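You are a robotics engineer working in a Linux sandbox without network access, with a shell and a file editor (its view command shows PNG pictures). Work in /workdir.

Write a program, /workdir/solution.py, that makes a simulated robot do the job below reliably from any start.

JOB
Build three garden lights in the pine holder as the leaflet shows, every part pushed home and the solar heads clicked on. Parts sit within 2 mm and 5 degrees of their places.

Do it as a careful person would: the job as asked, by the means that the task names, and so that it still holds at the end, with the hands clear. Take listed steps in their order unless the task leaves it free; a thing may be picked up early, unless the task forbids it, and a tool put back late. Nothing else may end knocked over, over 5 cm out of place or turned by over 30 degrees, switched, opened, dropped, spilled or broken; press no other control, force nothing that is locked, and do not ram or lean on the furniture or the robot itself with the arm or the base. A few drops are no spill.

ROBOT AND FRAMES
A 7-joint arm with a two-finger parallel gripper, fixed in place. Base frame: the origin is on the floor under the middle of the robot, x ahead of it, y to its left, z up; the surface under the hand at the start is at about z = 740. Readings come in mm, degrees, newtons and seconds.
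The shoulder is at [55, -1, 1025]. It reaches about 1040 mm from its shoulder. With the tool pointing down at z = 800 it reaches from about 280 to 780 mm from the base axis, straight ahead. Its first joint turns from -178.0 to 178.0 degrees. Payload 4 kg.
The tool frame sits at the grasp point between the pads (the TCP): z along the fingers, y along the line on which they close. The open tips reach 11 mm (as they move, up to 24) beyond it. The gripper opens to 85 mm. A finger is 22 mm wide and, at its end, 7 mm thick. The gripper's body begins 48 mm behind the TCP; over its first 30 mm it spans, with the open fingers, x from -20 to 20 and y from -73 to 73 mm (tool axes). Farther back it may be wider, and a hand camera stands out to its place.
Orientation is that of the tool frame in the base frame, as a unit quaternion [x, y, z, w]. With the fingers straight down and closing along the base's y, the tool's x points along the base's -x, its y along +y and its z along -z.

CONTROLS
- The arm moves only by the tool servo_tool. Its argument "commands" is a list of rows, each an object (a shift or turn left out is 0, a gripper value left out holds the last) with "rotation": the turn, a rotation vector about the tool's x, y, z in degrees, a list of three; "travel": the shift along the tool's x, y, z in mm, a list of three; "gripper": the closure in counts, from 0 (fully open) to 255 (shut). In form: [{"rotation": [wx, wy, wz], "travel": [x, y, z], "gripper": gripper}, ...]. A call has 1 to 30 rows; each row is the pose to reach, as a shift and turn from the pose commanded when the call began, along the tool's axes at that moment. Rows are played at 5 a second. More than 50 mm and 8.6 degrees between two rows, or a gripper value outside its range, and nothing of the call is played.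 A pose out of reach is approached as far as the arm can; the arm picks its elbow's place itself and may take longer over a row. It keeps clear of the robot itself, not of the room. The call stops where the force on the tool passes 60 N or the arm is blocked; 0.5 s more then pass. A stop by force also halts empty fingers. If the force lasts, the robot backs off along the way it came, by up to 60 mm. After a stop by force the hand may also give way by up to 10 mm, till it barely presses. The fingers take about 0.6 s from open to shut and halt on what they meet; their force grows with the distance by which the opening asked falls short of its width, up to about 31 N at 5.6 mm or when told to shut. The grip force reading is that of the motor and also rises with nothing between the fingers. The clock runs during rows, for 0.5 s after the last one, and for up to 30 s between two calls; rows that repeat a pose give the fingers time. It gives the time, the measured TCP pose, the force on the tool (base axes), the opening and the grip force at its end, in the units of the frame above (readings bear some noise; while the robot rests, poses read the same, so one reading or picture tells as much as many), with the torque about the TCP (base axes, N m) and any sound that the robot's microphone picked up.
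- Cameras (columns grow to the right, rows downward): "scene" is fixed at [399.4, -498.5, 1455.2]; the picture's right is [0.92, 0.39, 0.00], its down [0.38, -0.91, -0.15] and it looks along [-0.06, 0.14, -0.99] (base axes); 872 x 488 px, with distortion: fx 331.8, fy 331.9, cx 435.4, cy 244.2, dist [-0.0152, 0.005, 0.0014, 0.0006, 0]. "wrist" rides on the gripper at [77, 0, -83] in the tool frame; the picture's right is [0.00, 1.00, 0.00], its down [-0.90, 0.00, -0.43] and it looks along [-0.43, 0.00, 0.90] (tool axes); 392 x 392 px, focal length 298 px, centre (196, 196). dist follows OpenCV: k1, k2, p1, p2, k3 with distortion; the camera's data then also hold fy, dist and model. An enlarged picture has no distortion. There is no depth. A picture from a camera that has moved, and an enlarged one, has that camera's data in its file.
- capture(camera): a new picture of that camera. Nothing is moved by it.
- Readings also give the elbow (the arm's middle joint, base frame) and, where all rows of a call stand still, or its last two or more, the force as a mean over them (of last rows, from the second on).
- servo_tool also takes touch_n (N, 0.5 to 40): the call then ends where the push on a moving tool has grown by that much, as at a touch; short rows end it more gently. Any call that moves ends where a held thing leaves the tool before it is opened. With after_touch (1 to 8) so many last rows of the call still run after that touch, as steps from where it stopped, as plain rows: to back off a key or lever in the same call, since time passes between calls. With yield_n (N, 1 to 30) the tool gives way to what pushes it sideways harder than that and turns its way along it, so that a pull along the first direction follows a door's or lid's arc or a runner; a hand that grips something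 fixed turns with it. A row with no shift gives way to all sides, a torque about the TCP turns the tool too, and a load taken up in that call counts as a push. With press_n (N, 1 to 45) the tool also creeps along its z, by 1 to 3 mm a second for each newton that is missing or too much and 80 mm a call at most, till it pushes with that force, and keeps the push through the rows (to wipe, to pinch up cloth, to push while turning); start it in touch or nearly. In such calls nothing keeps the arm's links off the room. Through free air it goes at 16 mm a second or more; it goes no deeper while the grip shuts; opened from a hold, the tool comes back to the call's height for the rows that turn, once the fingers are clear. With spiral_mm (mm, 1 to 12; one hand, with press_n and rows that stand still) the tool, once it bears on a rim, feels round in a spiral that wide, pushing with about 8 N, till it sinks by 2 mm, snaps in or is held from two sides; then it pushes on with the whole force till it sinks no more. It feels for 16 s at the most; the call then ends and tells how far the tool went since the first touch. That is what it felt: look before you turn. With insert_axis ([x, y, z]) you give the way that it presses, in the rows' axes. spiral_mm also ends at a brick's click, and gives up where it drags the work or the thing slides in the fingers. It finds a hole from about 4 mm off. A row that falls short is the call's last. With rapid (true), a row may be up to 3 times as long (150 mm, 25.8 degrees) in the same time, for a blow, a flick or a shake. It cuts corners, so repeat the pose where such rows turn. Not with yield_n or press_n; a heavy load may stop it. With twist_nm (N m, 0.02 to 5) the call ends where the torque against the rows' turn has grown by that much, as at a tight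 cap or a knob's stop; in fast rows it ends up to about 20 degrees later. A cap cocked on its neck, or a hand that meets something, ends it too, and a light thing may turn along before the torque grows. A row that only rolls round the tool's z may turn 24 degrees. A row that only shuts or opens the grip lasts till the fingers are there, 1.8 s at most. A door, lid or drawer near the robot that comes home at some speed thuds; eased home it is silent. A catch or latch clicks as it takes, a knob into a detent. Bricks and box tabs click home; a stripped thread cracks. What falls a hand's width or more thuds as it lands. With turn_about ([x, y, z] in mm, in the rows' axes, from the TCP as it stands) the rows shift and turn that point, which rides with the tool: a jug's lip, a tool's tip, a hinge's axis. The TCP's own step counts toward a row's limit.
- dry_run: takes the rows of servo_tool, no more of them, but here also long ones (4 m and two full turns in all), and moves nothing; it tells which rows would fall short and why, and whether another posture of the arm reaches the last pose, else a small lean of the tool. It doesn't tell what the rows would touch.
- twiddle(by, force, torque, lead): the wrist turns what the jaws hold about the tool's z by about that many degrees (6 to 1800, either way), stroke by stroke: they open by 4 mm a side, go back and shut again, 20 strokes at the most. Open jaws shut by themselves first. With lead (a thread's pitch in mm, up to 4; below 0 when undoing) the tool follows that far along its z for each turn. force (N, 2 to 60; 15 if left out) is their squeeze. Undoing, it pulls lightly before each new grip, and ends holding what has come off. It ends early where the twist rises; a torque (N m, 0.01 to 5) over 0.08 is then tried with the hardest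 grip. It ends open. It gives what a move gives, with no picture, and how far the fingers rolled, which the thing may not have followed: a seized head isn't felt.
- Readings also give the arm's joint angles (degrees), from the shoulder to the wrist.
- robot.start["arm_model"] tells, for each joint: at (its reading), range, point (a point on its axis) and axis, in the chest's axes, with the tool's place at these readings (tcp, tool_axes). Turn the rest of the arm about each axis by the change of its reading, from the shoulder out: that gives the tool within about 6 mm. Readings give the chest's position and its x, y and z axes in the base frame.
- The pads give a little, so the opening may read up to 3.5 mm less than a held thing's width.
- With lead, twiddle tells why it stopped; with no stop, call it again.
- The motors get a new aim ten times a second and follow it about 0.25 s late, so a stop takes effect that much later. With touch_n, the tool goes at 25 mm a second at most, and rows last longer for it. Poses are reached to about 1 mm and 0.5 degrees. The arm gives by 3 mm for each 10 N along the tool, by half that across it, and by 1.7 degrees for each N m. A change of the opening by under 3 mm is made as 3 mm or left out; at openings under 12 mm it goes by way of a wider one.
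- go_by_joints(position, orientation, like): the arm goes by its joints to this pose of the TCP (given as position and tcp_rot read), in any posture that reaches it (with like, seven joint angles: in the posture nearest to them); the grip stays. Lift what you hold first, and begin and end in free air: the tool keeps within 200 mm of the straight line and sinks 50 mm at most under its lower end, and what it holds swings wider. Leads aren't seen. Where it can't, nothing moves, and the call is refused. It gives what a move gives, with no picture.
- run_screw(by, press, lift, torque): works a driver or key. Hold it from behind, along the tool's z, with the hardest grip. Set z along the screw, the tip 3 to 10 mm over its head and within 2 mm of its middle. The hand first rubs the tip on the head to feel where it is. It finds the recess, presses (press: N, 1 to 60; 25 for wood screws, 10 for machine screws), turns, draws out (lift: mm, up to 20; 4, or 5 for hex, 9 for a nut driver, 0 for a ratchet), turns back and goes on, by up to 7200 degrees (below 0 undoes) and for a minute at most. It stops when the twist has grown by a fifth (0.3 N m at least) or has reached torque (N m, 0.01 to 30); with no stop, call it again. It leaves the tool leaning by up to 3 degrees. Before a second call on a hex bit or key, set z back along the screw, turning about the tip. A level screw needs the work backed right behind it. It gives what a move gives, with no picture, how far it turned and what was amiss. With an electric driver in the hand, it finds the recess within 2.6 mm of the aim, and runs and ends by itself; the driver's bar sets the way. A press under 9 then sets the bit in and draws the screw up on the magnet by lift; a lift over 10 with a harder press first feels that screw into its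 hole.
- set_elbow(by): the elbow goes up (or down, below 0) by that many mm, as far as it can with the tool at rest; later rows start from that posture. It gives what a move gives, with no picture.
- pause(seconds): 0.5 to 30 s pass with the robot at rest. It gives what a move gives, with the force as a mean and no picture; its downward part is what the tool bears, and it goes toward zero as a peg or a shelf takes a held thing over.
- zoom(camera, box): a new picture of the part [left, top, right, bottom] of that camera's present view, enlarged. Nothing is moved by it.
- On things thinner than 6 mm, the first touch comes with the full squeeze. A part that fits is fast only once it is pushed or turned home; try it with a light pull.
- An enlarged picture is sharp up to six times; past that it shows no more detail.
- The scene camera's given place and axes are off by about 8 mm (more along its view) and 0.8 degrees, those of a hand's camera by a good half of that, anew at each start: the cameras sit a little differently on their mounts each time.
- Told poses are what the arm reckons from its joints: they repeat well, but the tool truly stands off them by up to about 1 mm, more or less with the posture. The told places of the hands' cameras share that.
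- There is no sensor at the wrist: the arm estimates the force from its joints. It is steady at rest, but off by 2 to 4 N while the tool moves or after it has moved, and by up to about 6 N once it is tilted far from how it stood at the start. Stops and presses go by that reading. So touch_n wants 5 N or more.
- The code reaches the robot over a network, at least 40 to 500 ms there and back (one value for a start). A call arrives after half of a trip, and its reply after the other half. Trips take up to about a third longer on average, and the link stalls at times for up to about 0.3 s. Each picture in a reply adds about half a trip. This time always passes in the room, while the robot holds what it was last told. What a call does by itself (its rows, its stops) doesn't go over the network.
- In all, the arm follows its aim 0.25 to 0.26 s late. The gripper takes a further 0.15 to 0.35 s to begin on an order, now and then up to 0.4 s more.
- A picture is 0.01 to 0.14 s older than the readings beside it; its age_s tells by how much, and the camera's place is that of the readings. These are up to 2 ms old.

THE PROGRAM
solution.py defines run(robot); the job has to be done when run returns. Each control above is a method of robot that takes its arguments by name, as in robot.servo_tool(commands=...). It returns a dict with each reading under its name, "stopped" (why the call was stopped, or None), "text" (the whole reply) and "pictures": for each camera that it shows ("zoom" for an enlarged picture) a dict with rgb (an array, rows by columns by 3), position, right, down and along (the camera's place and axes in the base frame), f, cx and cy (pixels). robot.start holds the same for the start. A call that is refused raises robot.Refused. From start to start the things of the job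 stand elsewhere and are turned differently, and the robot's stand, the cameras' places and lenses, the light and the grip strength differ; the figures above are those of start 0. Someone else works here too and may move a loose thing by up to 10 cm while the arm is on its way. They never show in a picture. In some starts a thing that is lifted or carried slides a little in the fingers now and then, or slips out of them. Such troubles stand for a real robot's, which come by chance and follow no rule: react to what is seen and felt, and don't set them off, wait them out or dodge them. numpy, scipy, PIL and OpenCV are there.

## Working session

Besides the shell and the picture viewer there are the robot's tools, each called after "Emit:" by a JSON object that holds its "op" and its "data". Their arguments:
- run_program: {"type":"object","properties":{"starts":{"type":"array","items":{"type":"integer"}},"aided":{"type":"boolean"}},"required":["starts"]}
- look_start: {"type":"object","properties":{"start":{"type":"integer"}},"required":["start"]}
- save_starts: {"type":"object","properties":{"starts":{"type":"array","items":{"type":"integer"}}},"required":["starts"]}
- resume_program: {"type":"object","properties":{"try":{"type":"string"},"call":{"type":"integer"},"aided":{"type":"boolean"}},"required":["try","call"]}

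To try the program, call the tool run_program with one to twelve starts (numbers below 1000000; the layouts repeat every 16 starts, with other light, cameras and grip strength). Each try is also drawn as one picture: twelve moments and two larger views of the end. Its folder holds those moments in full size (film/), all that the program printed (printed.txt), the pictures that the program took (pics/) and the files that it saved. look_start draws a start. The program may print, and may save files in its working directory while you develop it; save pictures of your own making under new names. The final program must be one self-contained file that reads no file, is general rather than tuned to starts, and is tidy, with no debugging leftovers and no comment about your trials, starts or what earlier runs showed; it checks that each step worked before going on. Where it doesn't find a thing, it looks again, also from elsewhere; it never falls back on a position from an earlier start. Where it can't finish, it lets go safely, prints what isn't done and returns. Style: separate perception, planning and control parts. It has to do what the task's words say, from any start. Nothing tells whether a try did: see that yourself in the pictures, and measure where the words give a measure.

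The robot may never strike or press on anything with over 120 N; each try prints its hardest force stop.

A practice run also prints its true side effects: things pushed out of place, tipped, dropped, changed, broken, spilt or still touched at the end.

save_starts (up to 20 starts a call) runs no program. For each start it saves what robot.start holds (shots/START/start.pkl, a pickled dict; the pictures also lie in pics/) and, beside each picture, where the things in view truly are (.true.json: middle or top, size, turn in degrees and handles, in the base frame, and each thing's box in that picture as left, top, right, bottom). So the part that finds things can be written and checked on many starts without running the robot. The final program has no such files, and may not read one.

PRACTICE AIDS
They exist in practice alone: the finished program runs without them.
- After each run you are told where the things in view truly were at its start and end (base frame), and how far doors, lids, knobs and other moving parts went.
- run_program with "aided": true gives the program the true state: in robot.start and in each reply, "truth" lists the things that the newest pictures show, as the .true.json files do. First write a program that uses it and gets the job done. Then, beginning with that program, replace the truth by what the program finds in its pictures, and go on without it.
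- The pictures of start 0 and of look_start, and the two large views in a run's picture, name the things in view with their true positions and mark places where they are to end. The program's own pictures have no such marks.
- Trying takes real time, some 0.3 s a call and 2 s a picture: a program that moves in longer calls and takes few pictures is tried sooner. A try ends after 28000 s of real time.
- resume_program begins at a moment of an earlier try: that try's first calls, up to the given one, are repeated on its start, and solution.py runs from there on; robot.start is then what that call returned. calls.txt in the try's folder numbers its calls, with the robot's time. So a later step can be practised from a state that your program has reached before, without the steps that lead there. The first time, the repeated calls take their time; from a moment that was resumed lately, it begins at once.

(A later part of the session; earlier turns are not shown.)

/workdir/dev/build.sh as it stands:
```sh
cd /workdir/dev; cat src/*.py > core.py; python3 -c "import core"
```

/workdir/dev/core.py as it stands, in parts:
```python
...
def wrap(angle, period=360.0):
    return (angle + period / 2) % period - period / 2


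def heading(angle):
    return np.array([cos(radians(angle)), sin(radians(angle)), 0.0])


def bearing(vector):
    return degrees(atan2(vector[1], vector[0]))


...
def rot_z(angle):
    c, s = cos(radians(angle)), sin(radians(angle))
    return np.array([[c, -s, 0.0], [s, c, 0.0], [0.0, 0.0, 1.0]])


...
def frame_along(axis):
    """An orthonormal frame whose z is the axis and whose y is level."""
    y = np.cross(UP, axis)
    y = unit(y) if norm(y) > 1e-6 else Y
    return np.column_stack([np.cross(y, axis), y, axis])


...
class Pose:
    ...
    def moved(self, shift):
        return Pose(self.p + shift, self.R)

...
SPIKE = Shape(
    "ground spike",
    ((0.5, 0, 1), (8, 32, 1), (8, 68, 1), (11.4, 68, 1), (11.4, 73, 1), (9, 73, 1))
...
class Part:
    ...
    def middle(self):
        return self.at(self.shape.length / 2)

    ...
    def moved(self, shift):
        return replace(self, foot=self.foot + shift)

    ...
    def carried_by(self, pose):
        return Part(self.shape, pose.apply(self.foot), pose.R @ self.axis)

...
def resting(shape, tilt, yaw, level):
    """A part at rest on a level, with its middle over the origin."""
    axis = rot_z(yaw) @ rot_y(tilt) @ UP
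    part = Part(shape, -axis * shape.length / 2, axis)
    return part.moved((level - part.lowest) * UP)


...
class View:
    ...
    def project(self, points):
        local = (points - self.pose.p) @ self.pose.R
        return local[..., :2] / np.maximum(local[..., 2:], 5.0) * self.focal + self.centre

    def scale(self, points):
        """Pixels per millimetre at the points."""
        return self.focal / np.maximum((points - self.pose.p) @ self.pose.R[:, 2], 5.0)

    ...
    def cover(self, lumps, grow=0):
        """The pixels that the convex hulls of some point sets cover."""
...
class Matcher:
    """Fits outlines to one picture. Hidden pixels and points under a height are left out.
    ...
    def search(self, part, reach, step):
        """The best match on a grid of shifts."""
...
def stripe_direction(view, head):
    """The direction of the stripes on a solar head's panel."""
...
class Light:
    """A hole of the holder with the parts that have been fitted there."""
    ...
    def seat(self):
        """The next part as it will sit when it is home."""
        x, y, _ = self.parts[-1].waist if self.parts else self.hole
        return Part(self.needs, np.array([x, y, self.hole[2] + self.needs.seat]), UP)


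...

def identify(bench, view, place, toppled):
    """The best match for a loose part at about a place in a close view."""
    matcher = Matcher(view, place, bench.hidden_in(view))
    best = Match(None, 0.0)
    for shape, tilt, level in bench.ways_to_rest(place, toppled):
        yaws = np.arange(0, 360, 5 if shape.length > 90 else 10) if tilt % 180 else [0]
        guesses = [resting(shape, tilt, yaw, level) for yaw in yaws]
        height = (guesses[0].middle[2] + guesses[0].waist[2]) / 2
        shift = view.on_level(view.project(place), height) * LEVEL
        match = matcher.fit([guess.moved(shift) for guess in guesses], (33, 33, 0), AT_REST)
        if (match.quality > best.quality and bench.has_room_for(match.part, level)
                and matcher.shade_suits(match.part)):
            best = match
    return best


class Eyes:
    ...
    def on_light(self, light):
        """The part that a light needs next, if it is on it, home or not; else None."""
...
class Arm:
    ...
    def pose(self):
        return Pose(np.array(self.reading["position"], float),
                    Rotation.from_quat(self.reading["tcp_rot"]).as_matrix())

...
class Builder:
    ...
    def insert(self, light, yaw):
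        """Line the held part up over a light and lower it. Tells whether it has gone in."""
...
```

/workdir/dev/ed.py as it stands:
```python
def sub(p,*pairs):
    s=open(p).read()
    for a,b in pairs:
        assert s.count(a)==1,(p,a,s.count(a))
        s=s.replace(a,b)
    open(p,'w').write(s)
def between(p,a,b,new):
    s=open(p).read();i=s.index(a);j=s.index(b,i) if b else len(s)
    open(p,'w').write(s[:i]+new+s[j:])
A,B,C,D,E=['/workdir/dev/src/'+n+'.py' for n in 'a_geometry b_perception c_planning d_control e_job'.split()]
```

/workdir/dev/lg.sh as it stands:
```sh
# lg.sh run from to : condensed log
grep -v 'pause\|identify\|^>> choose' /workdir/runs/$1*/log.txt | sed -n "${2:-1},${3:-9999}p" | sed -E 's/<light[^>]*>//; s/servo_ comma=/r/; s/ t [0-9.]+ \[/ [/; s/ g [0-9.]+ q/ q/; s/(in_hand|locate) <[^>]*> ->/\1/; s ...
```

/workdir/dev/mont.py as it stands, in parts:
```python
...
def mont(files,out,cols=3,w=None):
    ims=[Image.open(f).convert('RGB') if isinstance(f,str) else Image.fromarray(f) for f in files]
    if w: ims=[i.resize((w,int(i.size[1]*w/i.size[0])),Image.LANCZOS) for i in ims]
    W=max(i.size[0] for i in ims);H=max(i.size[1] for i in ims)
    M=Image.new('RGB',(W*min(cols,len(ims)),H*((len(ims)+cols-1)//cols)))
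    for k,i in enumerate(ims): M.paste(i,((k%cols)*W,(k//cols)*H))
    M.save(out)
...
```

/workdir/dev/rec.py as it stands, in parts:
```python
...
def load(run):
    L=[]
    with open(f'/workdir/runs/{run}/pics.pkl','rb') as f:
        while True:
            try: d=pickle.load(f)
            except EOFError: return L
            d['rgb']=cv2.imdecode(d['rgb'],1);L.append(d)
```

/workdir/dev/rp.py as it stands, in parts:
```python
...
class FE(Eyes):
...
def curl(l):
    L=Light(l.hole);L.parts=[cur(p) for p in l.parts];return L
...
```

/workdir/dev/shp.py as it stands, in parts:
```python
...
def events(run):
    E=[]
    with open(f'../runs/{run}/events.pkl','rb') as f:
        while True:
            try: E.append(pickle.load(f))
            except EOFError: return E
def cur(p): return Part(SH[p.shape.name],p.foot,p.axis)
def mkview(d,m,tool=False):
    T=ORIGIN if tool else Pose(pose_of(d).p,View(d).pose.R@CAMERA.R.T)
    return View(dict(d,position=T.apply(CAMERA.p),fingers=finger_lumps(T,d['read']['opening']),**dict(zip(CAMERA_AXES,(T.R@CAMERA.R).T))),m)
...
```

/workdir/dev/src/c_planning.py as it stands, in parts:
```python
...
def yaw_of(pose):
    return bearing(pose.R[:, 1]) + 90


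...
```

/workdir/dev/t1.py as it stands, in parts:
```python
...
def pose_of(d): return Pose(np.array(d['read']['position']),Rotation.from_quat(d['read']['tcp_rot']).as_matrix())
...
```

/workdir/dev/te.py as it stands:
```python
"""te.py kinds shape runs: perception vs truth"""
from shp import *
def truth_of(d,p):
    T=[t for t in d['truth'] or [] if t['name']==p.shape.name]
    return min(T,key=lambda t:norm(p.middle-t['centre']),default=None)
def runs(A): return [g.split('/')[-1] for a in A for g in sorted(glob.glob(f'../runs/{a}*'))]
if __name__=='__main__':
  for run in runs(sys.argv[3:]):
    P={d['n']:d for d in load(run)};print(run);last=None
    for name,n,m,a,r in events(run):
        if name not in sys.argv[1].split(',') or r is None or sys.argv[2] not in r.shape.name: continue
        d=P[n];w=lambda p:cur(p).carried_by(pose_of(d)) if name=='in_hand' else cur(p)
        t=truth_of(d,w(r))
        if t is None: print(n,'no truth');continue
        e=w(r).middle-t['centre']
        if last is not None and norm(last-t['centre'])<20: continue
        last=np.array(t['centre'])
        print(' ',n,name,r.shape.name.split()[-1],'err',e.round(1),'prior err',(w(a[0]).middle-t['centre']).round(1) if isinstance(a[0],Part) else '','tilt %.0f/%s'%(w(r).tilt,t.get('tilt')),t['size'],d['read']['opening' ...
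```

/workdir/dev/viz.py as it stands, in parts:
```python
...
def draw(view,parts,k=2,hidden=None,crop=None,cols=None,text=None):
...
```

View /tmp/m.png

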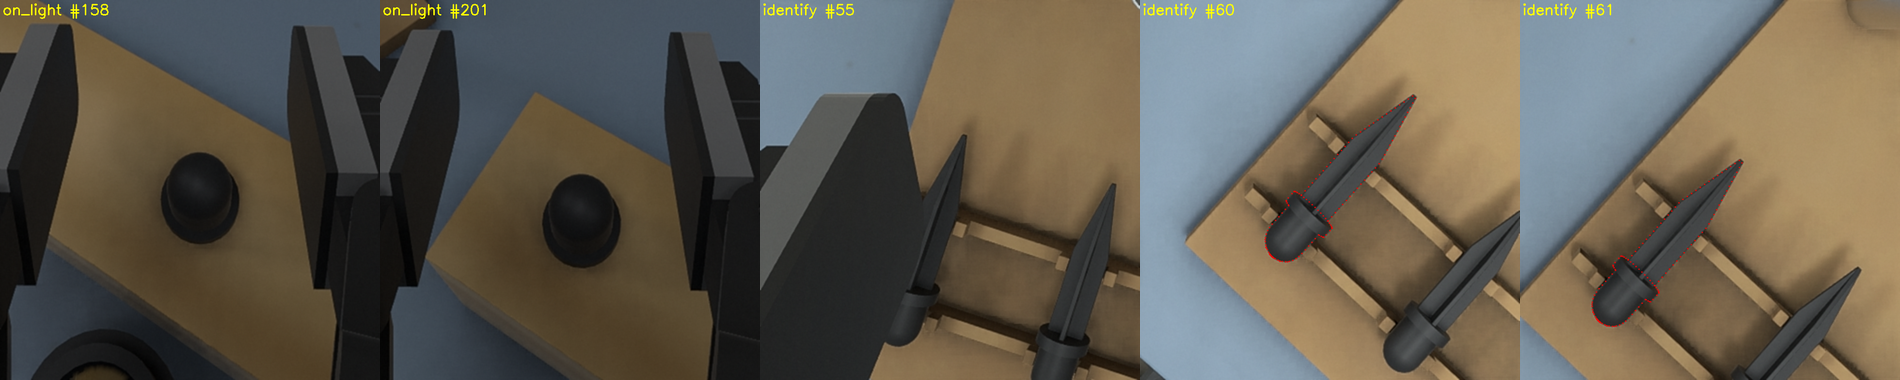

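```bash
cd /workdir/dev; cat > /tmp/a.py <<'EOF'
import sys; sys.path.insert(0,'/workdir/dev')
from rp import *
run='017_start46';P={d['n']:d for d in load(run)}
s0=Matcher.search
def s1(s,p,reach,step):
    r=s0(s,p,reach,step)
    if p.foot[2]<760 or max(reach)==0: print(p.foot[2].round(1),reach,r.part.foot,round(r.quality,2),r.points)
    return r
Matcher.search=s1
for name,n,m,a,r in events(run):
    if name=='on_light' and r is None:
        print(n,a[0].hole,len(a[0].parts));FE(P[n],m).on_light(curl(a[0]));print(mkview(P[n],m).pose.p)
EOF
python3 /tmp/a.py; grep mount ../runs/017*/log.txt | cut -c1-160
```

```text
158 [ 428.   -355.67  814.41] 0
746.4 (np.float64(0.66), np.float64(0.66), 0) [ 428.   -355.67  746.41] 0.39 35
748.4 (np.float64(0.66), np.float64(0.66), 0) [ 428.   -355.67  748.41] 0.34 52
750.4 (np.float64(0.66), np.float64(0.66), 0) [ 428.   -355.67  750.41] 0.28 50
752.4 (np.float64(0.66), np.float64(0.66), 0) [ 428.   -355.67  752.41] 0.26 50
754.4 (np.float64(0.66), np.float64(0.66), 0) [ 428.   -355.67  754.41] 0.25 50
756.4 (np.float64(0.66), np.float64(0.66), 0) [ 428.   -355.67  756.41] 0.22 50
758.4 (np.float64(0.66), np.float64(0.66), 0) [ 428.   -355.67  758.41] 0.17 50
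747.1 (0, 0, 0) [ 427.85 -355.94  747.1 ] 0.38 52
746.5 (0, 0, 0) [ 427.95 -355.72  746.45] 0.36 52
[ 377.78 -347.6  1025.05]
201 [ 505.92 -278.02  814.41] 0
746.4 (np.float64(0.66), np.float64(0.66), 0) [ 505.92 -278.02  746.41] 0.25 33
748.4 (np.float64(0.66), np.float64(0.66), 0) [ 505.92 -278.02  748.41] 0.23 50
750.4 (np.float64(0.66), np.float64(0.66), 0) [ 505.92 -278.02  750.41] 0.22 50
752.4 (np.float64(0.66), np.float64(0.66), 0) [ 505.92 -278.02  752.41] 0.23 50
754.4 (np.float64(0.66), np.float64(0.66), 0) [ 505.92 -278.02  754.41] 0.21 52
756.4 (np.float64(0.66), np.float64(0.66), 0) [ 505.92 -278.02  756.41] 0.21 52
758.4 (np.float64(0.66), np.float64(0.66), 0) [ 505.92 -278.02  758.41] 0.18 52
751.6 (0, 0, 0) [ 505.9  -277.94  751.58] 0.23 50
748.9 (0, 0, 0) [ 506.01 -277.96  748.94] 0.24 50
[ 452.1  -268.04 1022.65]
../runs/017_start3/log.txt:   mount [-0.43, 1.85, 4.39, 0.25, 0.2, -0.16] <light[ 504.8 -349.9  815.1] 0> <light[ 427.  -427.7  815.1] 0> <light[ 349.1 -505.4  
../runs/017_start34/log.txt:   mount [1.36, 0.28, 3.67, -0.29, 0.42, -0.24] <light[ 244.4 -540.6  813.6] 0> <light[ 322.  -462.6  813.6] 0> <light[ 399.6 -384.6
../runs/017_start36/log.txt:   mount [1.24, 6.01, -6.76, 0.28, 0.64, -0.43] <light[540.7 314.2 814.9] 0> <light[463.  392.  814.9] 0> <light[385.2 469.9 814.9] 
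../runs/017_start37/log.txt:   mount [-1.86, 0.85, 6.35, 0.39, -0.24, 0.01] <light[ 604.2 -160.6  815.1] 0> <light[604.3 -50.6 815.1] 0> <light[604.3  59.4 815.
../runs/017_start39/log.txt:   mount [-1.73, 0.41, 6.46, 0.29, -0.16, 0.08] <light[ 469.9 -455.7  815. ] 0> <light[ 392.1 -533.5  815. ] 0> <light[ 314.3 -611.3
../runs/017_start45/log.txt:   mount [-0.28, -2.72, -3.58, -0.15, -0.23, 0.08] <light[ 399.9 -385.1  815.2] 0> <light[ 322.1 -462.9  815.2] 0> <light[ 244.4 -54
../runs/017_start46/log.txt:   mount [4.06, 0.14, 2.95, 0.08, -0.79, -0.37] <light[ 505.9 -278.   814.4] 0> <light[ 428.  -355.7  814.4] 0> <light[ 350.1 -433.3
../runs/017_start47/log.txt:   mount [1.73, 2.21, -5.17, -0.52, 0.34, 0.47] <light[554.8 -39.7 815.2] 0> <light[ 554.8 -149.7  815.2] 0> <light[ 554.9 -259.7  8
```

```bash
cd /workdir/dev; cat > /tmp/a.py <<'EOF'
import sys; sys.path.insert(0,'/workdir/dev')
from rp import *
import os
run='017_start46';P={d['n']:d for d in load(run)};ims=[]
for name,n,m,a,r in events(run):
    if name=='on_light' and len(a[0].parts)==0:
        v=mkview(P[n],m);p=curl(a[0]).seat();ims.append(draw(v,[p],2,cols=[(255,0,0)]))
        M=Matcher(v,p.waist,None,above=816);r=M.fit([p],(5,5,0),(3,3,.1,.3,.3,.3));print(n,r.quality,r.part.foot-p.foot,(r.part.foot-p.foot)@pose_of(P[n]).R,truth_of(P[n],p)['centre'],p.middle,P[n]['read']['joint angles'])
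os.remove('/tmp/m.png');mont(ims,'/tmp/m.png',5,380)
EOF
python3 /tmp/a.py; sh lg.sh 017_start46 150 172
```

```text
97 0.8770186331569642 [-0.61 -0.89  0.  ] [0.41 0.82 0.56] [351.0, -435.0, 794.0] [ 350.08 -433.31  793.91] [-38.4, 25.9, 0.5, 136.3, -46.6, -40.2, 15.7]
158 0.8794107366044089 [-1.13 -1.99  0.  ] [-0.27  2.22 -0.52] [428.0, -357.0, 794.0] [ 428.   -355.67  793.91] [-73.7, 32.8, -1.4, 134.3, 65.2, -53.6, -13.9]
164 0.9201938820158446 [-0.1  -0.06  0.  ] [-0.03  0.11 -0.  ] [428.0, -357.0, 794.0] [ 428.   -355.67  793.91] [-44.1, 29.9, 0.0, 76.1, 0.0, 74.0, -0.9]
201 0.9092348835133721 [-1.5  -2.57  0.  ] [-0.32  2.87 -0.69] [506.0, -280.0, 794.0] [ 505.92 -278.02  793.91] [-51.9, 34.3, -0.8, 141.6, 37.3, -59.6, -3.0]
207 0.9185495960273751 [-0.3  -0.29  0.  ] [-0.11  0.4  -0.  ] [506.0, -280.0, 794.0] [ 505.92 -278.02  793.91] [-32.8, 31.8, -1.0, 72.8, 0.3, 75.5, 1.8]
>> inspect 
#203 go_by_ [485.1,-418.9,952.7] F [0.1,1.3,-0.2] o 39.1 q [-43,25,-1,105,23,16,-8] 
#204 go_by_ [505.8,-277.8,993.5] F [-0.5,-2.7,0.2] o 39.1 q [-33,32,-1,73,0,75,2] 
#205 r3 [505.7,-278.0,993.7] F [-0.5,-2.6,-0.1] o 85.1 q [-33,32,-1,73,0,76,2] 
 = on_light -> <spike m[ 505.7 -278.2 794.2] t0.1 y-87> spike0:0.91 0.2s
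 = inspect -> <spike m[ 505.7 -278.2 794.2] t0.1 y-87> 0.3s
>> finish <spike m[ 505.7 -278.2 794.2] t0.1 y-87>
>> fetch 
 = next_grasp -> <hold c0 <[ 701.8 -152.3 846.9] yaw-15 lean0> <stem m[ 701.7 -152.3 801.9] t0.1 y-30>> 1.3s
#208 go_by_ [701.2,-152.1,926.4] F [-2.2,-1.4,0.9] o 85.1 q [-14,56,-1,39,1,86,-2] 
#209 r3 [702.2,-152.6,926.6] F [-1.7,0.1,0.8] o 37.6 q [-14,55,-1,40,1,85,-2] 
 = locate <stem m[ 703.3 -152.7 801.8] t0.1 y-75> stem0:0.71 0.1s
#212 r5 [703.0,-152.7,891.8] F [-0.9,-1.0,2.1] o 37.6 q [-14,56,-1,44,1,80,-2] 
#214 r2 [703.6,-152.5,889.6] F [-0.7,-0.5,3.8] o 37.6 q [-14,57,-1,43,1,80,-2] 
#216 r2 [703.7,-152.8,887.7] F [-0.5,-0.4,0.7] o 37.6 q [-14,57,-1,44,1,79,-2] 
#218 r10 touch=7.0 [703.3,-152.7,847.6] F [-1.5,-0.2,2.4] o 37.6 q [-14,58,-1,48,1,74,-2] 
#220 r2 [703.1,-153.2,847.1] F [-1.4,-0.5,1.7] o 37.6 q [-14,59,-1,47,1,74,-2] 
 = locate <stem m[ 703.1 -152.8 801.6] t0.1 y-75> stem0:0.71 0.1s
#223 r3 [703.1,-153.1,847.0] F [-1.4,-0.6,1.7] o 20.9 q [-14,59,-1,47,1,74,-2] 
#224 r8 [703.5,-153.4,927.1] F [-1.1,0.4,0.8] o 20.9 q [-14,56,-1,38,1,86,-2] 
 = in_hand <stem m[ 0.1 -0.3 45.4] t179.8 y24> stem179:0.84 0.2s
 = choose_seating -> <hold c0 <[ 349.3 -433.9 914.8] yaw-60 lean0> <stem m[ 349.6 -434.1 869.4] t0.0 y-124>> 0.2s
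>> insert -60.0
```

View /tmp/m.png

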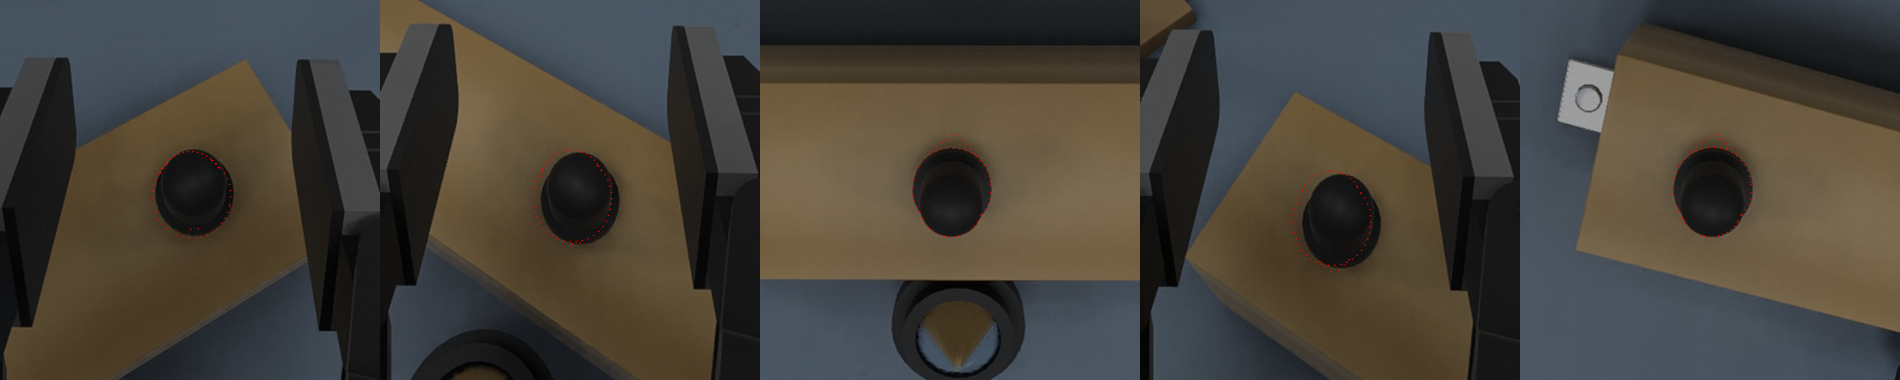

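```bash
cd /workdir/dev; cat > ins.py <<'EOF'
"""ins.py runs: insertion statistics"""
import re,sys,glob,numpy as np
for d in [g for a in sys.argv[1:] for g in sorted(glob.glob(f'/workdir/runs/{a}*'))]:
    t=open(d+'/log.txt').read();out=[]
    for blk in t.split('>> insert')[1:]:
        b=re.split(r'>> let_go|>> lay_over|!!',blk)[0];name=re.search(r'in_hand <(\w+)',b)
        if not name: continue
        n=b.count('= in_hand');R=[(np.array(eval(p)),np.array(eval(f))) for p,f in re.findall(r' t [\d.]+ (\[[^]]*\]) F (\[[^]]*\])',b)]
        L=[l for l in b.split('\n') if l.startswith('#')];k=[i for i,l in enumerate(l for l in L if 'REFUSED' not in l) if 'touch' in l]
        if not k: continue
        k=k[-1];f0=R[k-1][1];lat=max(np.hypot(*(f-f0)[:2]) for _,f in R[k:]);fz=max((f-f0)[2] for _,f in R[k:])
        out.append(f"{name[1][:2]}{'x%d'%n if n>1 else ''}:{np.hypot(*(R[-1][0]-R[k-1][0])[:2]):.1f}/{lat:.0f}/{fz:.0f}")
    print(d.split('/')[-1][4:],*out)
EOF
python3 ins.py 017; python3 - <<'EOF'
from te import *
for run in runs(['017']):
    P={d['n']:d for d in load(run)};o=[]
    for name,n,m,a,r in events(run):
        if name=='on_light' and r is not None:
            l=Light(a[0].hole,[cur(p) for p in a[0].parts]);e=cur(r).foot-l.seat().foot;o.append(f'{hypot(*e[:2]):.1f}/{e[2]:.1f}')
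    print(run[4:],*o)
EOF
```

```text
start3 sp:0.8/3/1 sp:0.4/2/2 sp:0.3/1/-1 st:0.5/2/20 st:0.5/3/23 st:0.3/2/24 ba:1.3/4/26 ba:1.4/3/25 ba:1.0/1/26 le:0.9/2/23 le:0.2/2/21 le:0.7/3/23 he:0.7/3/20 he:0.6/1/25 he:0.4/2/26
start34 sp:0.8/3/2 sp:1.0/1/1 sp:0.9/4/3 st:0.6/3/21 st:1.0/3/21 st:1.0/3/20 ba:0.7/2/26 ba:1.2/2/26 ba:0.4/3/26 le:0.4/2/24 le:0.2/3/23 le:0.4/3/23 he:1.3/2/25 he:1.2/1/22 he:0.4/3/26
start36 sp:0.6/3/-0 sp:0.7/2/0 sp:0.4/1/-0 st:0.5/2/26 st:0.7/2/25 st:0.6/2/24 ba:1.1/2/25 ba:0.1/2/26 ba:0.9/1/25 le:0.5/2/26 le:0.7/5/25 le:0.8/3/26 he:0.4/3/26 he:0.1/4/26 he:0.2/2/21
start37 sp:0.9/1/0 sp:1.0/2/1 sp:0.6/1/-1 st:1.0/4/26 st:1.0/2/26 st:1.3/3/26 ba:0.9/2/26 ba:1.5/3/25 ba:1.2/3/25 le:0.5/2/26 le:0.8/5/27 le:0.4/3/25 he:0.4/1/25 he:0.6/3/23 he:0.3/3/16
start39 sp:0.2/1/1 sp:0.4/0/2 sp:0.5/1/-0 st:1.0/4/25 st:0.4/2/25 st:0.5/4/26 ba:1.1/2/26 ba:0.5/2/25 ba:1.5/3/26 le:1.0/2/25 le:0.5/2/25 le:0.4/3/25 he:0.7/2/26 he:0.5/2/25 he:0.3/3/26
start45 sp:0.8/1/1 sp:0.2/1/1 sp:0.4/1/1 st:1.0/2/25 st:0.8/3/27 st:1.1/2/25 ba:0.2/3/25 ba:0.2/3/25 ba:1.3/4/26 le:0.9/2/26 le:0.6/2/26 le:0.6/3/25 he:0.7/2/25 he:0.2/2/26 he:0.4/3/26
start46 sp:1.1/4/1 sp:1.3/4/2 sp:1.4/5/2 st:1.1/5/25 st:1.1/2/26 st:0.8/5/25 ba:0.8/3/25 ba:1.4/3/25 ba:1.4/2/26 le:0.5/3/21 le:1.0/3/21 le:0.5/4/23 he:0.2/3/26 he:0.3/3/25 he:0.3/2/26
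start47 sp:0.5/0/-2 sp:0.5/1/2 sp:0.4/0/0 st:0.8/3/26 st:1.0/5/26 st:1.1/2/26 ba:0.6/3/25 ba:1.0/2/26 ba:1.0/2/26 le:1.0/3/27 le:1.1/3/26 le:0.9/3/26 he:0.7/2/26 he:0.4/2/26 he:0.1/5/25
start3 0.2/0.1 0.2/-1.2 0.0/-0.4 0.9/-1.1 0.3/-1.4 0.8/-1.9 0.8/0.7 0.5/0.7 0.7/0.5 0.1/-0.0 0.3/0.1 0.1/0.3 0.5/0.3 0.6/0.0 0.3/0.1
start34 0.0/-0.2 0.1/-0.1 0.4/-0.3 0.8/-1.9 0.6/-1.3 0.2/-1.5 0.6/-0.1 1.2/0.0 0.6/-0.6 0.2/-0.1 0.6/0.3 0.8/-0.6 0.4/-0.8 0.4/-0.0 0.5/-0.9
start36 0.1/-0.4 0.0/-0.9 0.1/-1.2 0.9/-1.9 0.3/-1.8 0.3/-2.5 0.3/-0.3 0.0/-0.3 0.3/-0.2 0.4/-0.1 0.6/-0.4 0.6/-2.0 0.9/-0.7 0.8/-0.8 1.4/-0.7
start37 0.5/-1.3 0.1/-0.9 0.1/0.0 0.9/-1.3 0.4/-1.0 0.8/-1.7 0.6/0.4 0.3/-0.0 0.3/-0.8 0.1/-0.2 0.3/0.3 0.3/0.2 0.4/-0.3 0.4/-1.1 0.4/-0.2 0.4/-1.3
start39 0.3/0.3 0.3/-0.0 0.2/0.3 0.9/-1.7 1.0/-1.0 0.8/-1.2 0.6/-0.0 0.7/0.2 0.9/0.1 0.5/0.3 0.1/-0.7 0.1/-0.9 0.4/-0.3 0.4/-0.4 1.1/-1.1
start45 0.2/-0.9 0.3/-0.5 0.1/-1.3 0.8/-1.5 0.1/-0.8 0.3/-1.8 0.8/-0.0 0.5/-0.1 1.2/-0.3 0.4/-0.5 0.2/-0.0 0.9/-0.9 0.8/-0.4 0.6/-0.9 0.9/-0.8
start46 0.6/2.2 0.1/0.1 0.3/0.3 0.7/-1.6 0.7/-0.8 0.8/-1.9 0.6/-0.0 0.1/0.0 0.3/-0.0 0.6/-0.0 0.4/0.1 0.3/-0.1 0.6/-0.6 0.4/-0.2 0.4/-0.6
start47 0.2/-0.4 0.3/-0.2 0.3/0.2 0.9/-1.5 1.2/-1.4 0.8/-1.0 0.2/-0.4 0.4/-0.5 0.2/-1.2 0.2/0.2 0.4/-0.3 0.5/-0.8 0.7/-1.0 0.5/-1.7 0.5/-1.3
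```

```bash
cd /workdir/dev; cat > hy.py <<'EOF'
"""hy.py runs: stripe direction vs truth"""
from te import *
import os
ims=[]
for run in runs(sys.argv[1:]):
    P={d['n']:d for d in load(run)};o=[]
    for name,n,m,a,r in events(run):
        if r is None or r.shape.name!='solar head' or name not in('in_hand','on_light','locate'): continue
        d=P[n];p=cur(r);v=mkview(d,m,name=='in_hand');s=stripe_direction(v,p)
        if name=='in_hand': s=pose_of(d).R@s;w=p.carried_by(pose_of(d))
        else: w=p
        t=truth_of(d,w)
        if t is None: continue
        e=wrap(bearing(s)-t['yaw']-90,180);o.append(f"{name[0]}{e:.1f}"+(f"({t['yaw']:.0f})" if name=='on_light' else ''))
        if abs(e)>2 and len(ims)<5: ims.append(draw(v,[p],1,cols=[(255,0,0)]))
    print(run[4:],*o)
if ims: os.remove('/tmp/m.png');mont(ims,'/tmp/m.png',5,380)
EOF
python3 hy.py 017
```

```text
start3 l-0.6 l0.5 i0.6 i0.5 o0.3(-137) l-1.3 l0.1 i0.3 i0.5 o0.1(45) l-0.1 l0.1 i0.5 i0.4 o-0.1(45)
start34 l0.4 l-0.1 i0.4 i0.1 o-0.0(-135) l0.3 l-0.0 i0.0 i0.4 o0.5(-134) l1.2 l0.5 i0.5 i-0.3 o-0.1(45)
start36 l0.1 l0.1 i-0.4 i0.2 o0.6(136) l-0.6 l-0.0 i0.4 i-0.3 o-1.3(135) l0.5 l0.2 i-0.0 i-0.4 o-0.2(134)
start37 l0.6 l0.3 i0.7 i0.0 o-0.9(90) l0.1 l0.3 i0.5 i0.4 o-2.0(-84) l-0.1 l-0.4 i-0.2 i-0.4 o-0.1(90) o-2.2(90)
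start39 l0.0 l0.2 i-0.1 i0.2 o-0.0(45) l1.6 l-0.1 i0.1 i0.2 o-0.8(-135) l-0.3 l-0.0 i0.3 i-0.3 o-2.2(-135)
start45 l0.3 l0.2 i1.0 i0.5 o-0.2(44) l0.0 l0.2 i0.6 i0.8 o0.5(-136) l1.7 l0.0 i-0.1 i-0.5 o-0.2(-135)
start46 l0.9 l0.6 i0.3 i0.6 o-2.1(43) l0.8 l0.4 i0.1 i-0.3 o-1.1(-135) l1.8 l-0.1 i0.4 i-0.4 o-0.7(-135)
start47 l-0.1 l-0.6 i-0.6 i-0.7 o0.5(-90) l0.6 l2.7 i3.5 i-0.7 o-0.0(86) l-1.9 l0.2 i-0.5 i0.4 o-0.1(-90)
```

View /tmp/m.png

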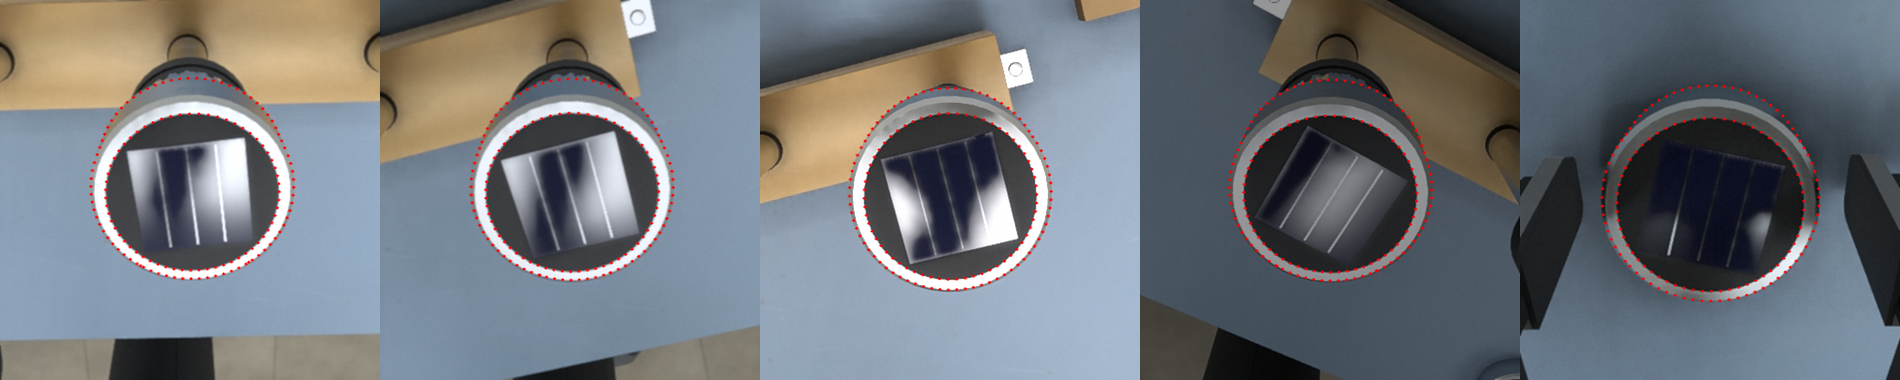

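```bash
cd /workdir/dev; grep 'in_hand <head\|choose_seating ->.*head' ../runs/017_start37/log.txt | sed -n 4,6p | cut -c1-200; python3 - <<'EOF'
from ed import *
between(B,"def stripe_direction(","# ---- Colours and furniture",'''def stripe_direction(view, head):
    """The direction of the stripes on a solar head's panel."""
    tones = cv2.GaussianBlur(np.sqrt(view.rgb.mean(axis=2, dtype=np.float32)), (0, 0),
                             0.25 * float(view.scale(head.top)))
    grid = np.stack(np.meshgrid(np.arange(-14, 15), np.arange(-17, 17, 0.4), 0), axis=-1)[:, :, 0]
    frame = frame_along(head.axis)

    def sharpness(angle):
        pixels = view.project(head.top + grid @ (frame @ rot_z(angle)).T).astype(np.float32)
        ridges = np.diff(cv2.remap(tones, pixels, None, cv2.INTER_LINEAR), 2, axis=0)
        return np.sum(np.tanh(ridges / 0.2).mean(axis=1) ** 2)

    angles = np.arange(0, 180, 0.5)
    scores = ndimage.gaussian_filter1d([sharpness(angle) for angle in angles], 1.5, mode="wrap")
    return frame @ heading(angles[scores.argmax()])


''')
EOF
sh build.sh; python3 hy.py 017 014_start1 014_start8 013_start0
```

```text
  = in_hand <head m[-0.4  0.1 11.4] t179.7 y12> -> <head m[-0.1  0.  11.6] t180.0 y-87>  head180:0.85 0.2s
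  = in_hand <head m[-1.5  0.5 12.9] t172.8 y1> -> <head m[-1.6  0.1 12.4] t173.0 y-0>  head173:0.85 0.2s
  = in_hand <head m[-1.6  0.1 12.4] t173.0 y-0> -> <head m[-1.6  0.1 12.3] t173.0 y-1>  head173:0.83 0.2s
start3 l0.3 l0.3 i0.1 i0.5 o0.0(-137) l-0.6 l-0.6 i-0.6 i0.2 o0.2(45) l0.1 l0.3 i0.8 i-0.7 o-0.4(45)
start34 l0.2 l0.5 i-0.1 i-0.3 o-0.1(-135) l0.1 l0.3 i0.3 i0.1 o0.0(-134) l0.1 l0.2 i0.5 i0.1 o0.2(45)
start36 l-0.2 l-0.0 i-0.3 i0.4 o0.2(136) l-0.2 l-0.1 i0.2 i-0.6 o-0.5(135) l0.0 l-0.2 i-0.4 i-0.3 o0.2(134)
start37 l0.6 l0.4 i0.3 i-0.0 o-0.2(90) l-0.1 l0.2 i0.4 i0.1 o-0.5(-84) l-0.1 l-0.2 i-0.2 i-0.2 o0.4(90) o0.0(90)
start39 l0.4 l0.1 i0.3 i0.5 o0.2(45) l0.2 l0.2 i0.1 i0.2 o-0.2(-135) l-0.3 l-0.2 i-0.3 i-0.7 o-0.5(-135)
start45 l-0.4 l-0.6 i0.7 i0.2 o-0.1(44) l0.5 l0.6 i0.5 i0.6 o0.6(-136) l-0.3 l-0.5 i-0.1 i-0.5 o0.2(-135)
start46 l0.4 l0.4 i0.1 i0.1 o-0.3(43) l0.3 l0.0 i0.1 i0.3 o-0.5(-135) l0.1 l0.1 i0.2 i-0.3 o-0.4(-135)
start47 l-0.1 l-0.2 i0.1 i-0.2 o0.2(-90) l-0.6 l-0.6 i-0.4 i-0.1 o0.3(86) l-0.3 l-0.0 i-0.2 i0.3 o0.3(-90)
start1 l-0.3 l-0.3 i-0.1 i0.3 o0.0(135) l-0.7 l-0.3 i-0.3 i-0.6 o-0.1(-44) l0.2 l-0.1 i0.1 i-0.1 o-0.3(136)
start8 l-0.2 l0.1 i-0.2 i-0.2 o-0.4(-137) l-0.2 l-0.2 i-0.2 i-0.5 o-0.6(45) l0.2 l0.1 i0.0 i-0.2 o0.2(46)
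start0 l0.4 i0.5 i0.3 i-0.3 o-0.2(-134) l-0.2 i-0.2 i0.0 i0.3 o0.0(44) l-0.1 i-0.0 i0.2 i0.6 o0.2(-136)
```

```bash
cd /workdir/dev; grep -n 'choose_seating.*head' ../runs/017_start37/log.txt | cut -c1-200; sed -n '752,775p' ../runs/017_start37/log.txt | grep -v pause | sed -E 's/ t [0-9.]+ \[/ [/; s/ +/ /g' | cut -c1-150; python3 - <<'EOF'
from te import *
run='017_start37';P={d['n']:d for d in load(run)}
for name,n,m,a,r in events(run):
    if r is not None and r.shape.name=='solar head' and name in('in_hand','on_light'):
        d=P[n];w=cur(r).carried_by(pose_of(d)) if name=='in_hand' else cur(r);t=truth_of(d,w);print(n,name,t['yaw'],round(yaw_of(pose_of(d)),1))
EOF
```

```text
679:  = choose_seating <light[604.3  59.4 815.1] 4> -> <hold c0 <[ 604.5   59.5 1002.6] yaw10 lean0> <head m[604.3  59.3 990.1] t0.0 y-101>>  0.2s
733:  = choose_seating <light[604.3 -50.6 815.1] 4> -> <hold c1 <[ 604.7  -49.7 1001.5] yaw-2 lean0> <head m[604.4 -49.8 990.1] t0.0 y42>>  0.2s
788:  = choose_seating <light[ 604.2 -160.6  815.1] 4> -> <hold c2 <[ 604.5 -160.5 1002.6] yaw-46 lean7> <head m[ 604.4 -160.5  990.1] t0.0 y28>>  0.2s
#652 servo_ comma=3 [604.8, -49.7, 1002.4] F [0.0, 2.8, 13.0] o 58.2 g 26.0 q [-6, 34, -1, 67, 0, 78, 4] 
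#653 servo_ comma=3 [605.7, -49.8, 1002.3] F [-1.5, 3.2, 18.1] o 58.2 g 26.4 q [-6, 34, -1, 67, 0, 78, 4] 
#654 servo_ comma=3 [605.5, -50.1, 1002.1] F [-1.3, 3.2, 20.3] o 58.2 g 26.8 q [-6, 34, -1, 68, 0, 77, 4] 
#655 servo_ comma=3 [605.5, -49.9, 1001.2] F [-1.2, 1.9, 22.7] o 58.2 g 26.3 q [-6, 34, -1, 68, 0, 77, 4] {'heard': 'snap'}
#656 servo_ comma=3 [605.0, -49.8, 1000.8] F [0.8, 2.0, 23.0] o 58.2 g 26.8 q [-6, 34, -1, 68, 0, 77, 4] 
#657 servo_ comma=3 [604.6, -49.2, 993.7] F [-0.6, 1.7, 15.6] o 57.9 g 24.9 q [-6, 34, -1, 69, 0, 76, 4] 
#658 servo_ comma=2 [604.5, -49.2, 993.9] F [0.4, 0.1, 0.8] o 57.9 g 25.2 q [-6, 34, -1, 68, 0, 77, 4] 
 = insert <light[604.3 -50.6 815.1] 4> -1.5458044970717566 -> True 0.5s
>> let_go 
#659 servo_ comma=3 [604.5, -49.2, 993.9] F [0.2, 0.1, 0.3] o 74.9 g 0.0 q [-6, 35, -1, 68, 0, 77, 4] 
#660 servo_ comma=8 [604.4, -48.8, 1073.9] F [0.1, 2.1, 0.1] o 74.9 g 0.0 q [-6, 33, -1, 55, 0, 91, 4] 
 = on_light <light[604.3 -50.6 815.1] 4> -> <head m[603.9 -49.8 988.9] t0.0 y103> head0:0.90 0.2s
>> finish <light[604.3 -50.6 815.1] 4> <head m[603.9 -49.8 988.9] t0.0 y103>
>> fetch <light[ 604.2 -160.6 815.1] 4>
 = next_grasp <light[ 604.2 -160.6 815.1] 4> -> <hold c3 <[ 542.1 -528.1 763.3] yaw-45 lean7> <head m[ 541.9 -528. 749.8] t0.3 y-91>> 0.4s
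#663 go_by_ [541.9, -528.5, 912.9] F [0.9, 1.2, -0.4] o 74.9 g 0.1 q [-48, 60, 1, 32, -1, 81, 3] 
#664 go_by_ [542.0, -528.1, 843.8] F [0.6, -0.2, -0.7] o 74.9 g 0.0 q [-48, 62, 1, 41, -1, 70, 4] 
 = locate <head m[ 541.9 -528. 749.8] t0.3 y-91> -> <head m[ 541.9 -527. 749.6] t0.2 y-135> head0:0.88 0.1s
#667 servo_ comma=5 [542.5, -527.2, 807.9] F [-1.0, 1.0, 2.2] o 74.9 g 0.0 q [-48, 64, 1, 44, -1, 65, 4] 
#669 servo_ comma=2 [541.8, -526.3, 806.3] F [0.3, 1.6, 0.7] o 74.9 g 0.1 q [-48, 64, 1, 45, -1, 64, 3] 
588 in_hand 64.0 -15.1
592 in_hand 90.0 10.3
614 on_light 90.0 10.3
634 in_hand -134.0 -45.0
639 in_hand -87.0 -1.5
662 on_light -84.0 -1.4
681 in_hand 91.0 -44.7
685 in_hand 90.0 -45.8
701 on_light 90.0 -45.7
723 on_light 90.0 -14.9
```

```bash
cd /workdir/dev; python3 - <<'EOF'
from te import *
for run in runs(['013_start0','014_start1','014_start8']):
    P={d['n']:d for d in load(run)}
    print(run,[(truth_of(P[n],cur(r))['centre'][2],round(cur(r).middle[2],1)) for name,n,m,a,r in events(run) if r is not None and r.shape.name=='solar head' and name=='on_light'])
import re
for d in sorted(glob.glob('../runs/01[47]*')):
    t=open(d+'/log.txt').read()
    for blk in t.split('>> insert')[1:]:
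        b=re.split(r'>> let_go|>> lay_over|!!',blk)[0]
        if 'in_hand <head' not in b: continue
        L=b[b.index('touch'):].split('\n');o=[]
        for l in L:
            m=re.search(r' t [\d.]+ (\[[^]]*\]) F (\[[^]]*\])',l)
            if m: o.append((eval(m[1])[2],eval(m[2])[2],'snap' in l))
        print(d[8:],*[f"{z-o[0][0]:.1f}:{f:.0f}{'*' if s else ''}" for z,f,s in o])
EOF
```

```text
013_start0 [(990.0, np.float64(989.8)), (990.0, np.float64(989.8)), (990.0, np.float64(989.8))]
014_start1 [(990.0, np.float64(989.5)), (990.0, np.float64(989.6)), (990.0, np.float64(989.8))]
014_start8 [(990.0, np.float64(990.6)), (990.0, np.float64(990.0)), (990.0, np.float64(990.2))]
014_start1 0.0:2 -0.1:7 0.0:11 -1.4:16* -1.2:2
014_start1 0.0:0 -0.3:7 -0.4:12 -0.5:16 -1.6:21* -1.3:2
014_start1 0.0:-1 -0.4:4 -0.4:8 -0.6:13 -1.5:16* -1.2:-0
014_start8 0.0:1 0.1:6 0.0:10 -0.5:14 -0.8:18 -3.9:19* -3.5:1
014_start8 0.0:1 -0.1:6 -0.2:10 -0.4:15 -1.3:17* -1.1:0
014_start8 0.0:1 -0.2:6 -0.3:10 -0.4:14 -0.8:18 -2.3:20* -1.8:2
017_start3 0.0:2 -0.2:6 -0.3:10 -0.5:15 -1.6:17* -1.8:20 -4.9:20 -4.6:0
017_start3 0.0:1 -0.3:6 -0.4:10 -0.6:14 -0.9:17 -2.3:20* -2.6:22 -3.0:24 -2.6:-0
017_start3 0.0:3 -0.2:8 -0.5:13 -0.8:18 -1.2:19 -1.4:23* -1.4:23 -1.5:24 -1.2:1
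017_start34 0.0:1 -0.3:5 -0.5:12 -0.7:16 -1.5:19* -1.6:23 -2.0:26 -1.6:2
017_start34 0.0:3 -0.3:9 -0.5:13 -0.7:16 -1.6:20* -2.1:23 -9.2:16 -8.8:2
017_start34 0.0:3 -0.1:6 -0.2:11 -0.3:15 -0.7:19 -1.7:23* -1.8:26 -1.9:27 -1.5:1
017_start36 0.0:2 -0.3:6 -0.4:10 -0.6:15 -0.9:19 -1.8:21* -2.2:24 -2.8:25 -3.1:27 -3.3:28 -3.2:-0
017_start36 0.0:1 -0.3:5 -0.5:10 -0.5:14 -0.8:18 -1.6:20* -1.7:25 -1.8:27 -1.5:1
017_start36 0.0:1 -0.4:5 -0.7:11 -0.8:16 -1.1:20 -2.1:22* -8.3:15 -8.0:1
017_start37 0.0:0 -0.3:4 -0.4:10 -0.6:14 -0.8:18 -2.1:22* -2.2:23 -2.6:24 -3.8:24 -3.5:1
017_start37 0.0:4 -0.1:9 -0.2:13 -0.3:18 -0.5:20 -1.4:23* -1.8:23 -8.9:16 -8.7:1
017_start37 0.0:3 -0.2:7 -0.3:10 -0.4:13 -4.1:15 -3.6:2
017_start39 0.0:2 -0.3:7 -0.4:11 -0.5:15 -0.8:20 -1.7:23* -1.7:25 -1.8:27 -1.8:27 -1.8:28 -1.4:2
017_start39 0.0:2 -0.4:7 -0.5:11 -0.9:14 -1.2:18 -1.6:23* -1.6:25 -1.6:26 -1.8:28 -1.5:3
017_start39 0.0:2 -0.1:5 -0.2:9 -0.3:12 -0.4:16 -0.7:19 -1.6:22* -1.6:25 -1.6:25 -1.7:27 -1.4:2
017_start45 0.0:1 -0.1:6 -0.4:11 -0.6:14 -1.4:19* -1.4:22 -1.5:24 -1.2:-0
017_start45 0.0:0 -0.4:6 -0.5:10 -0.8:15 -1.6:20* -1.6:22 -1.7:24 -1.7:25 -1.4:-0
017_start45 0.0:2 -0.3:7 -0.4:11 -0.5:15 -1.3:18* -1.4:22 -1.4:23 -1.4:26 -1.2:0
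017_start46 0.0:3 -0.2:9 -0.3:12 -0.5:18 -1.4:20* -1.6:24 -2.0:26 -1.7:0
017_start46 0.0:4 -0.2:9 -0.1:13 -1.1:18* -1.3:22 -1.5:24 -1.8:25 -2.6:27 -2.2:1
017_start46 0.0:5 -0.2:10 -0.2:14 -0.8:18 -1.6:21* -1.7:24 -2.1:25 -2.2:26 -2.3:27 -1.9:1
017_start47 0.0:1 -0.3:6 -0.4:10 -0.6:16 -1.6:19* -1.7:24 -1.7:25 -1.7:26 -1.2:-0
017_start47 0.0:1 -0.3:6 -0.4:11 -0.6:15 -1.0:19 -1.7:24* -1.6:26 -1.6:28 -1.3:1
017_start47 0.0:1 -0.5:5 -0.6:10 -0.7:14 -1.0:19 -1.8:23* -1.8:25 -1.8:26 -1.5:3
```

```bash
cd /workdir/dev; cat > /tmp/a.py <<'EOF'
import sys; sys.path.insert(0,'/workdir/dev')
from te import *
V={'now':SPIKE,'fin0':replace(SPIKE,profile=((0.5,0,1),(8,32,0),(8,68,0))+SPIKE.profile[3:]),
 'fin+collar0':replace(SPIKE,profile=((0.5,0,1),(8,32,0),(8,68,0),(11.4,68,0),(11.4,73,0),(9,73,0))+SPIKE.profile[6:]),
 'all0':replace(SPIKE,profile=tuple((r,h,0) for r,h,_ in SPIKE.profile))}
R={k:[] for k in V};F={k:[] for k in V};ER={k:[] for k in V}
for run in runs(['015','016','017']):
    P={d['n']:d for d in load(run)};seen=set();nf=0
    for name,n,m,a,r in events(run):
        if name!='identify' or n in seen: continue
        seen.add(n);d=P[n];v=mkview(d,m);place=a[0]
        if r is not None and r.shape.name=='ground spike' and abs(r.tilt-90)<2:
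            t=truth_of(d,cur(r))
            if t is None or norm(cur(r).middle-t['centre'])>4: continue
            M=Matcher(v,place,v.cover(v.picture['fingers'],3))
            for k,s in V.items(): x=M.fit([Part(s,r.foot,r.axis)],(3,3,0),AT_REST);R[k].append(x.quality);ER[k].append(norm(x.part.middle-t['centre']))
        elif r is None and nf<2 and not any(t['name']=='ground spike' and norm((place-t['centre'])[:2])<55 for t in d['truth'] or []):
            nf+=1;M=Matcher(v,place,v.cover(v.picture['fingers'],3))
            for k,s in V.items(): F[k].append(M.fit([resting(s,90,y,761.6).moved(place*LEVEL) for y in range(0,360,5)],(33,33,0),AT_REST).quality)
np.set_printoptions(precision=2)
for k in V: print(k,len(R[k]),np.percentile(R[k],[0,5,25,50]),'err',np.percentile(ER[k],[50,95]),'false',len(F[k]),np.percentile(F[k],[50,90,100]))
EOF
time python3 /tmp/a.py; grep -h 'identify False' ../runs/01[567]*/log.txt | sed -E 's/.*-> q([0-9.]+)(<([a-z]+)|None).*/\3 \1/' | awk '{k=$1" "int($2*20)/20; c[k]++} END{for(k in c) print k, c[k]}' | sort -k1,1 -k2,2n | awk '{if($1!=p) printf "\n%s: ",$1; p=$1; printf "%s:%s ",$2,$3}'
```

```text
now 88 [0.5  0.54 0.6  0.63] err [0.69 1.83] false 25 [0.31 0.36 0.38]
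fin0 88 [0.54 0.61 0.64 0.66] err [0.7  1.84] false 25 [0.32 0.37 0.4 ]
fin+collar0 88 [0.57 0.64 0.68 0.71] err [0.71 1.9 ] false 25 [0.33 0.39 0.42]
all0 88 [0.58 0.68 0.7  0.72] err [0.71 1.91] false 25 [0.35 0.41 0.47]

base: 0.15:3 0.2:2 0.25:3 0.35:3 0.4:5 0.45:1 0.5:1 0.55:1 0.6:1 0.65:3 0.7:5 0.75:18 0.8:28 0.85:15 
head: 0.05:1 0.1:6 0.15:2 0.2:1 0.25:7 0.3:2 0.35:3 0.45:1 0.5:2 0.55:1 0.65:3 0.7:5 0.75:33 0.8:32 
lens: 0.05:4 0.1:30 0.15:19 0.2:21 0.25:7 0.45:1 0.55:2 0.6:16 0.65:30 0.7:13 0.75:10 0.8:4 
spike: 0.4:3 0.45:1 0.5:5 0.55:14 0.6:38 0.65:27 0.7:4 
stem: 0.05:1 0.1:29 0.15:34 0.2:29 0.25:26 0.3:6 0.65:3 0.7:10 0.75:46 0.8:11 0.85:2 
real	1m50.344s
user	1m45.436s
sys	0m0.465s
```

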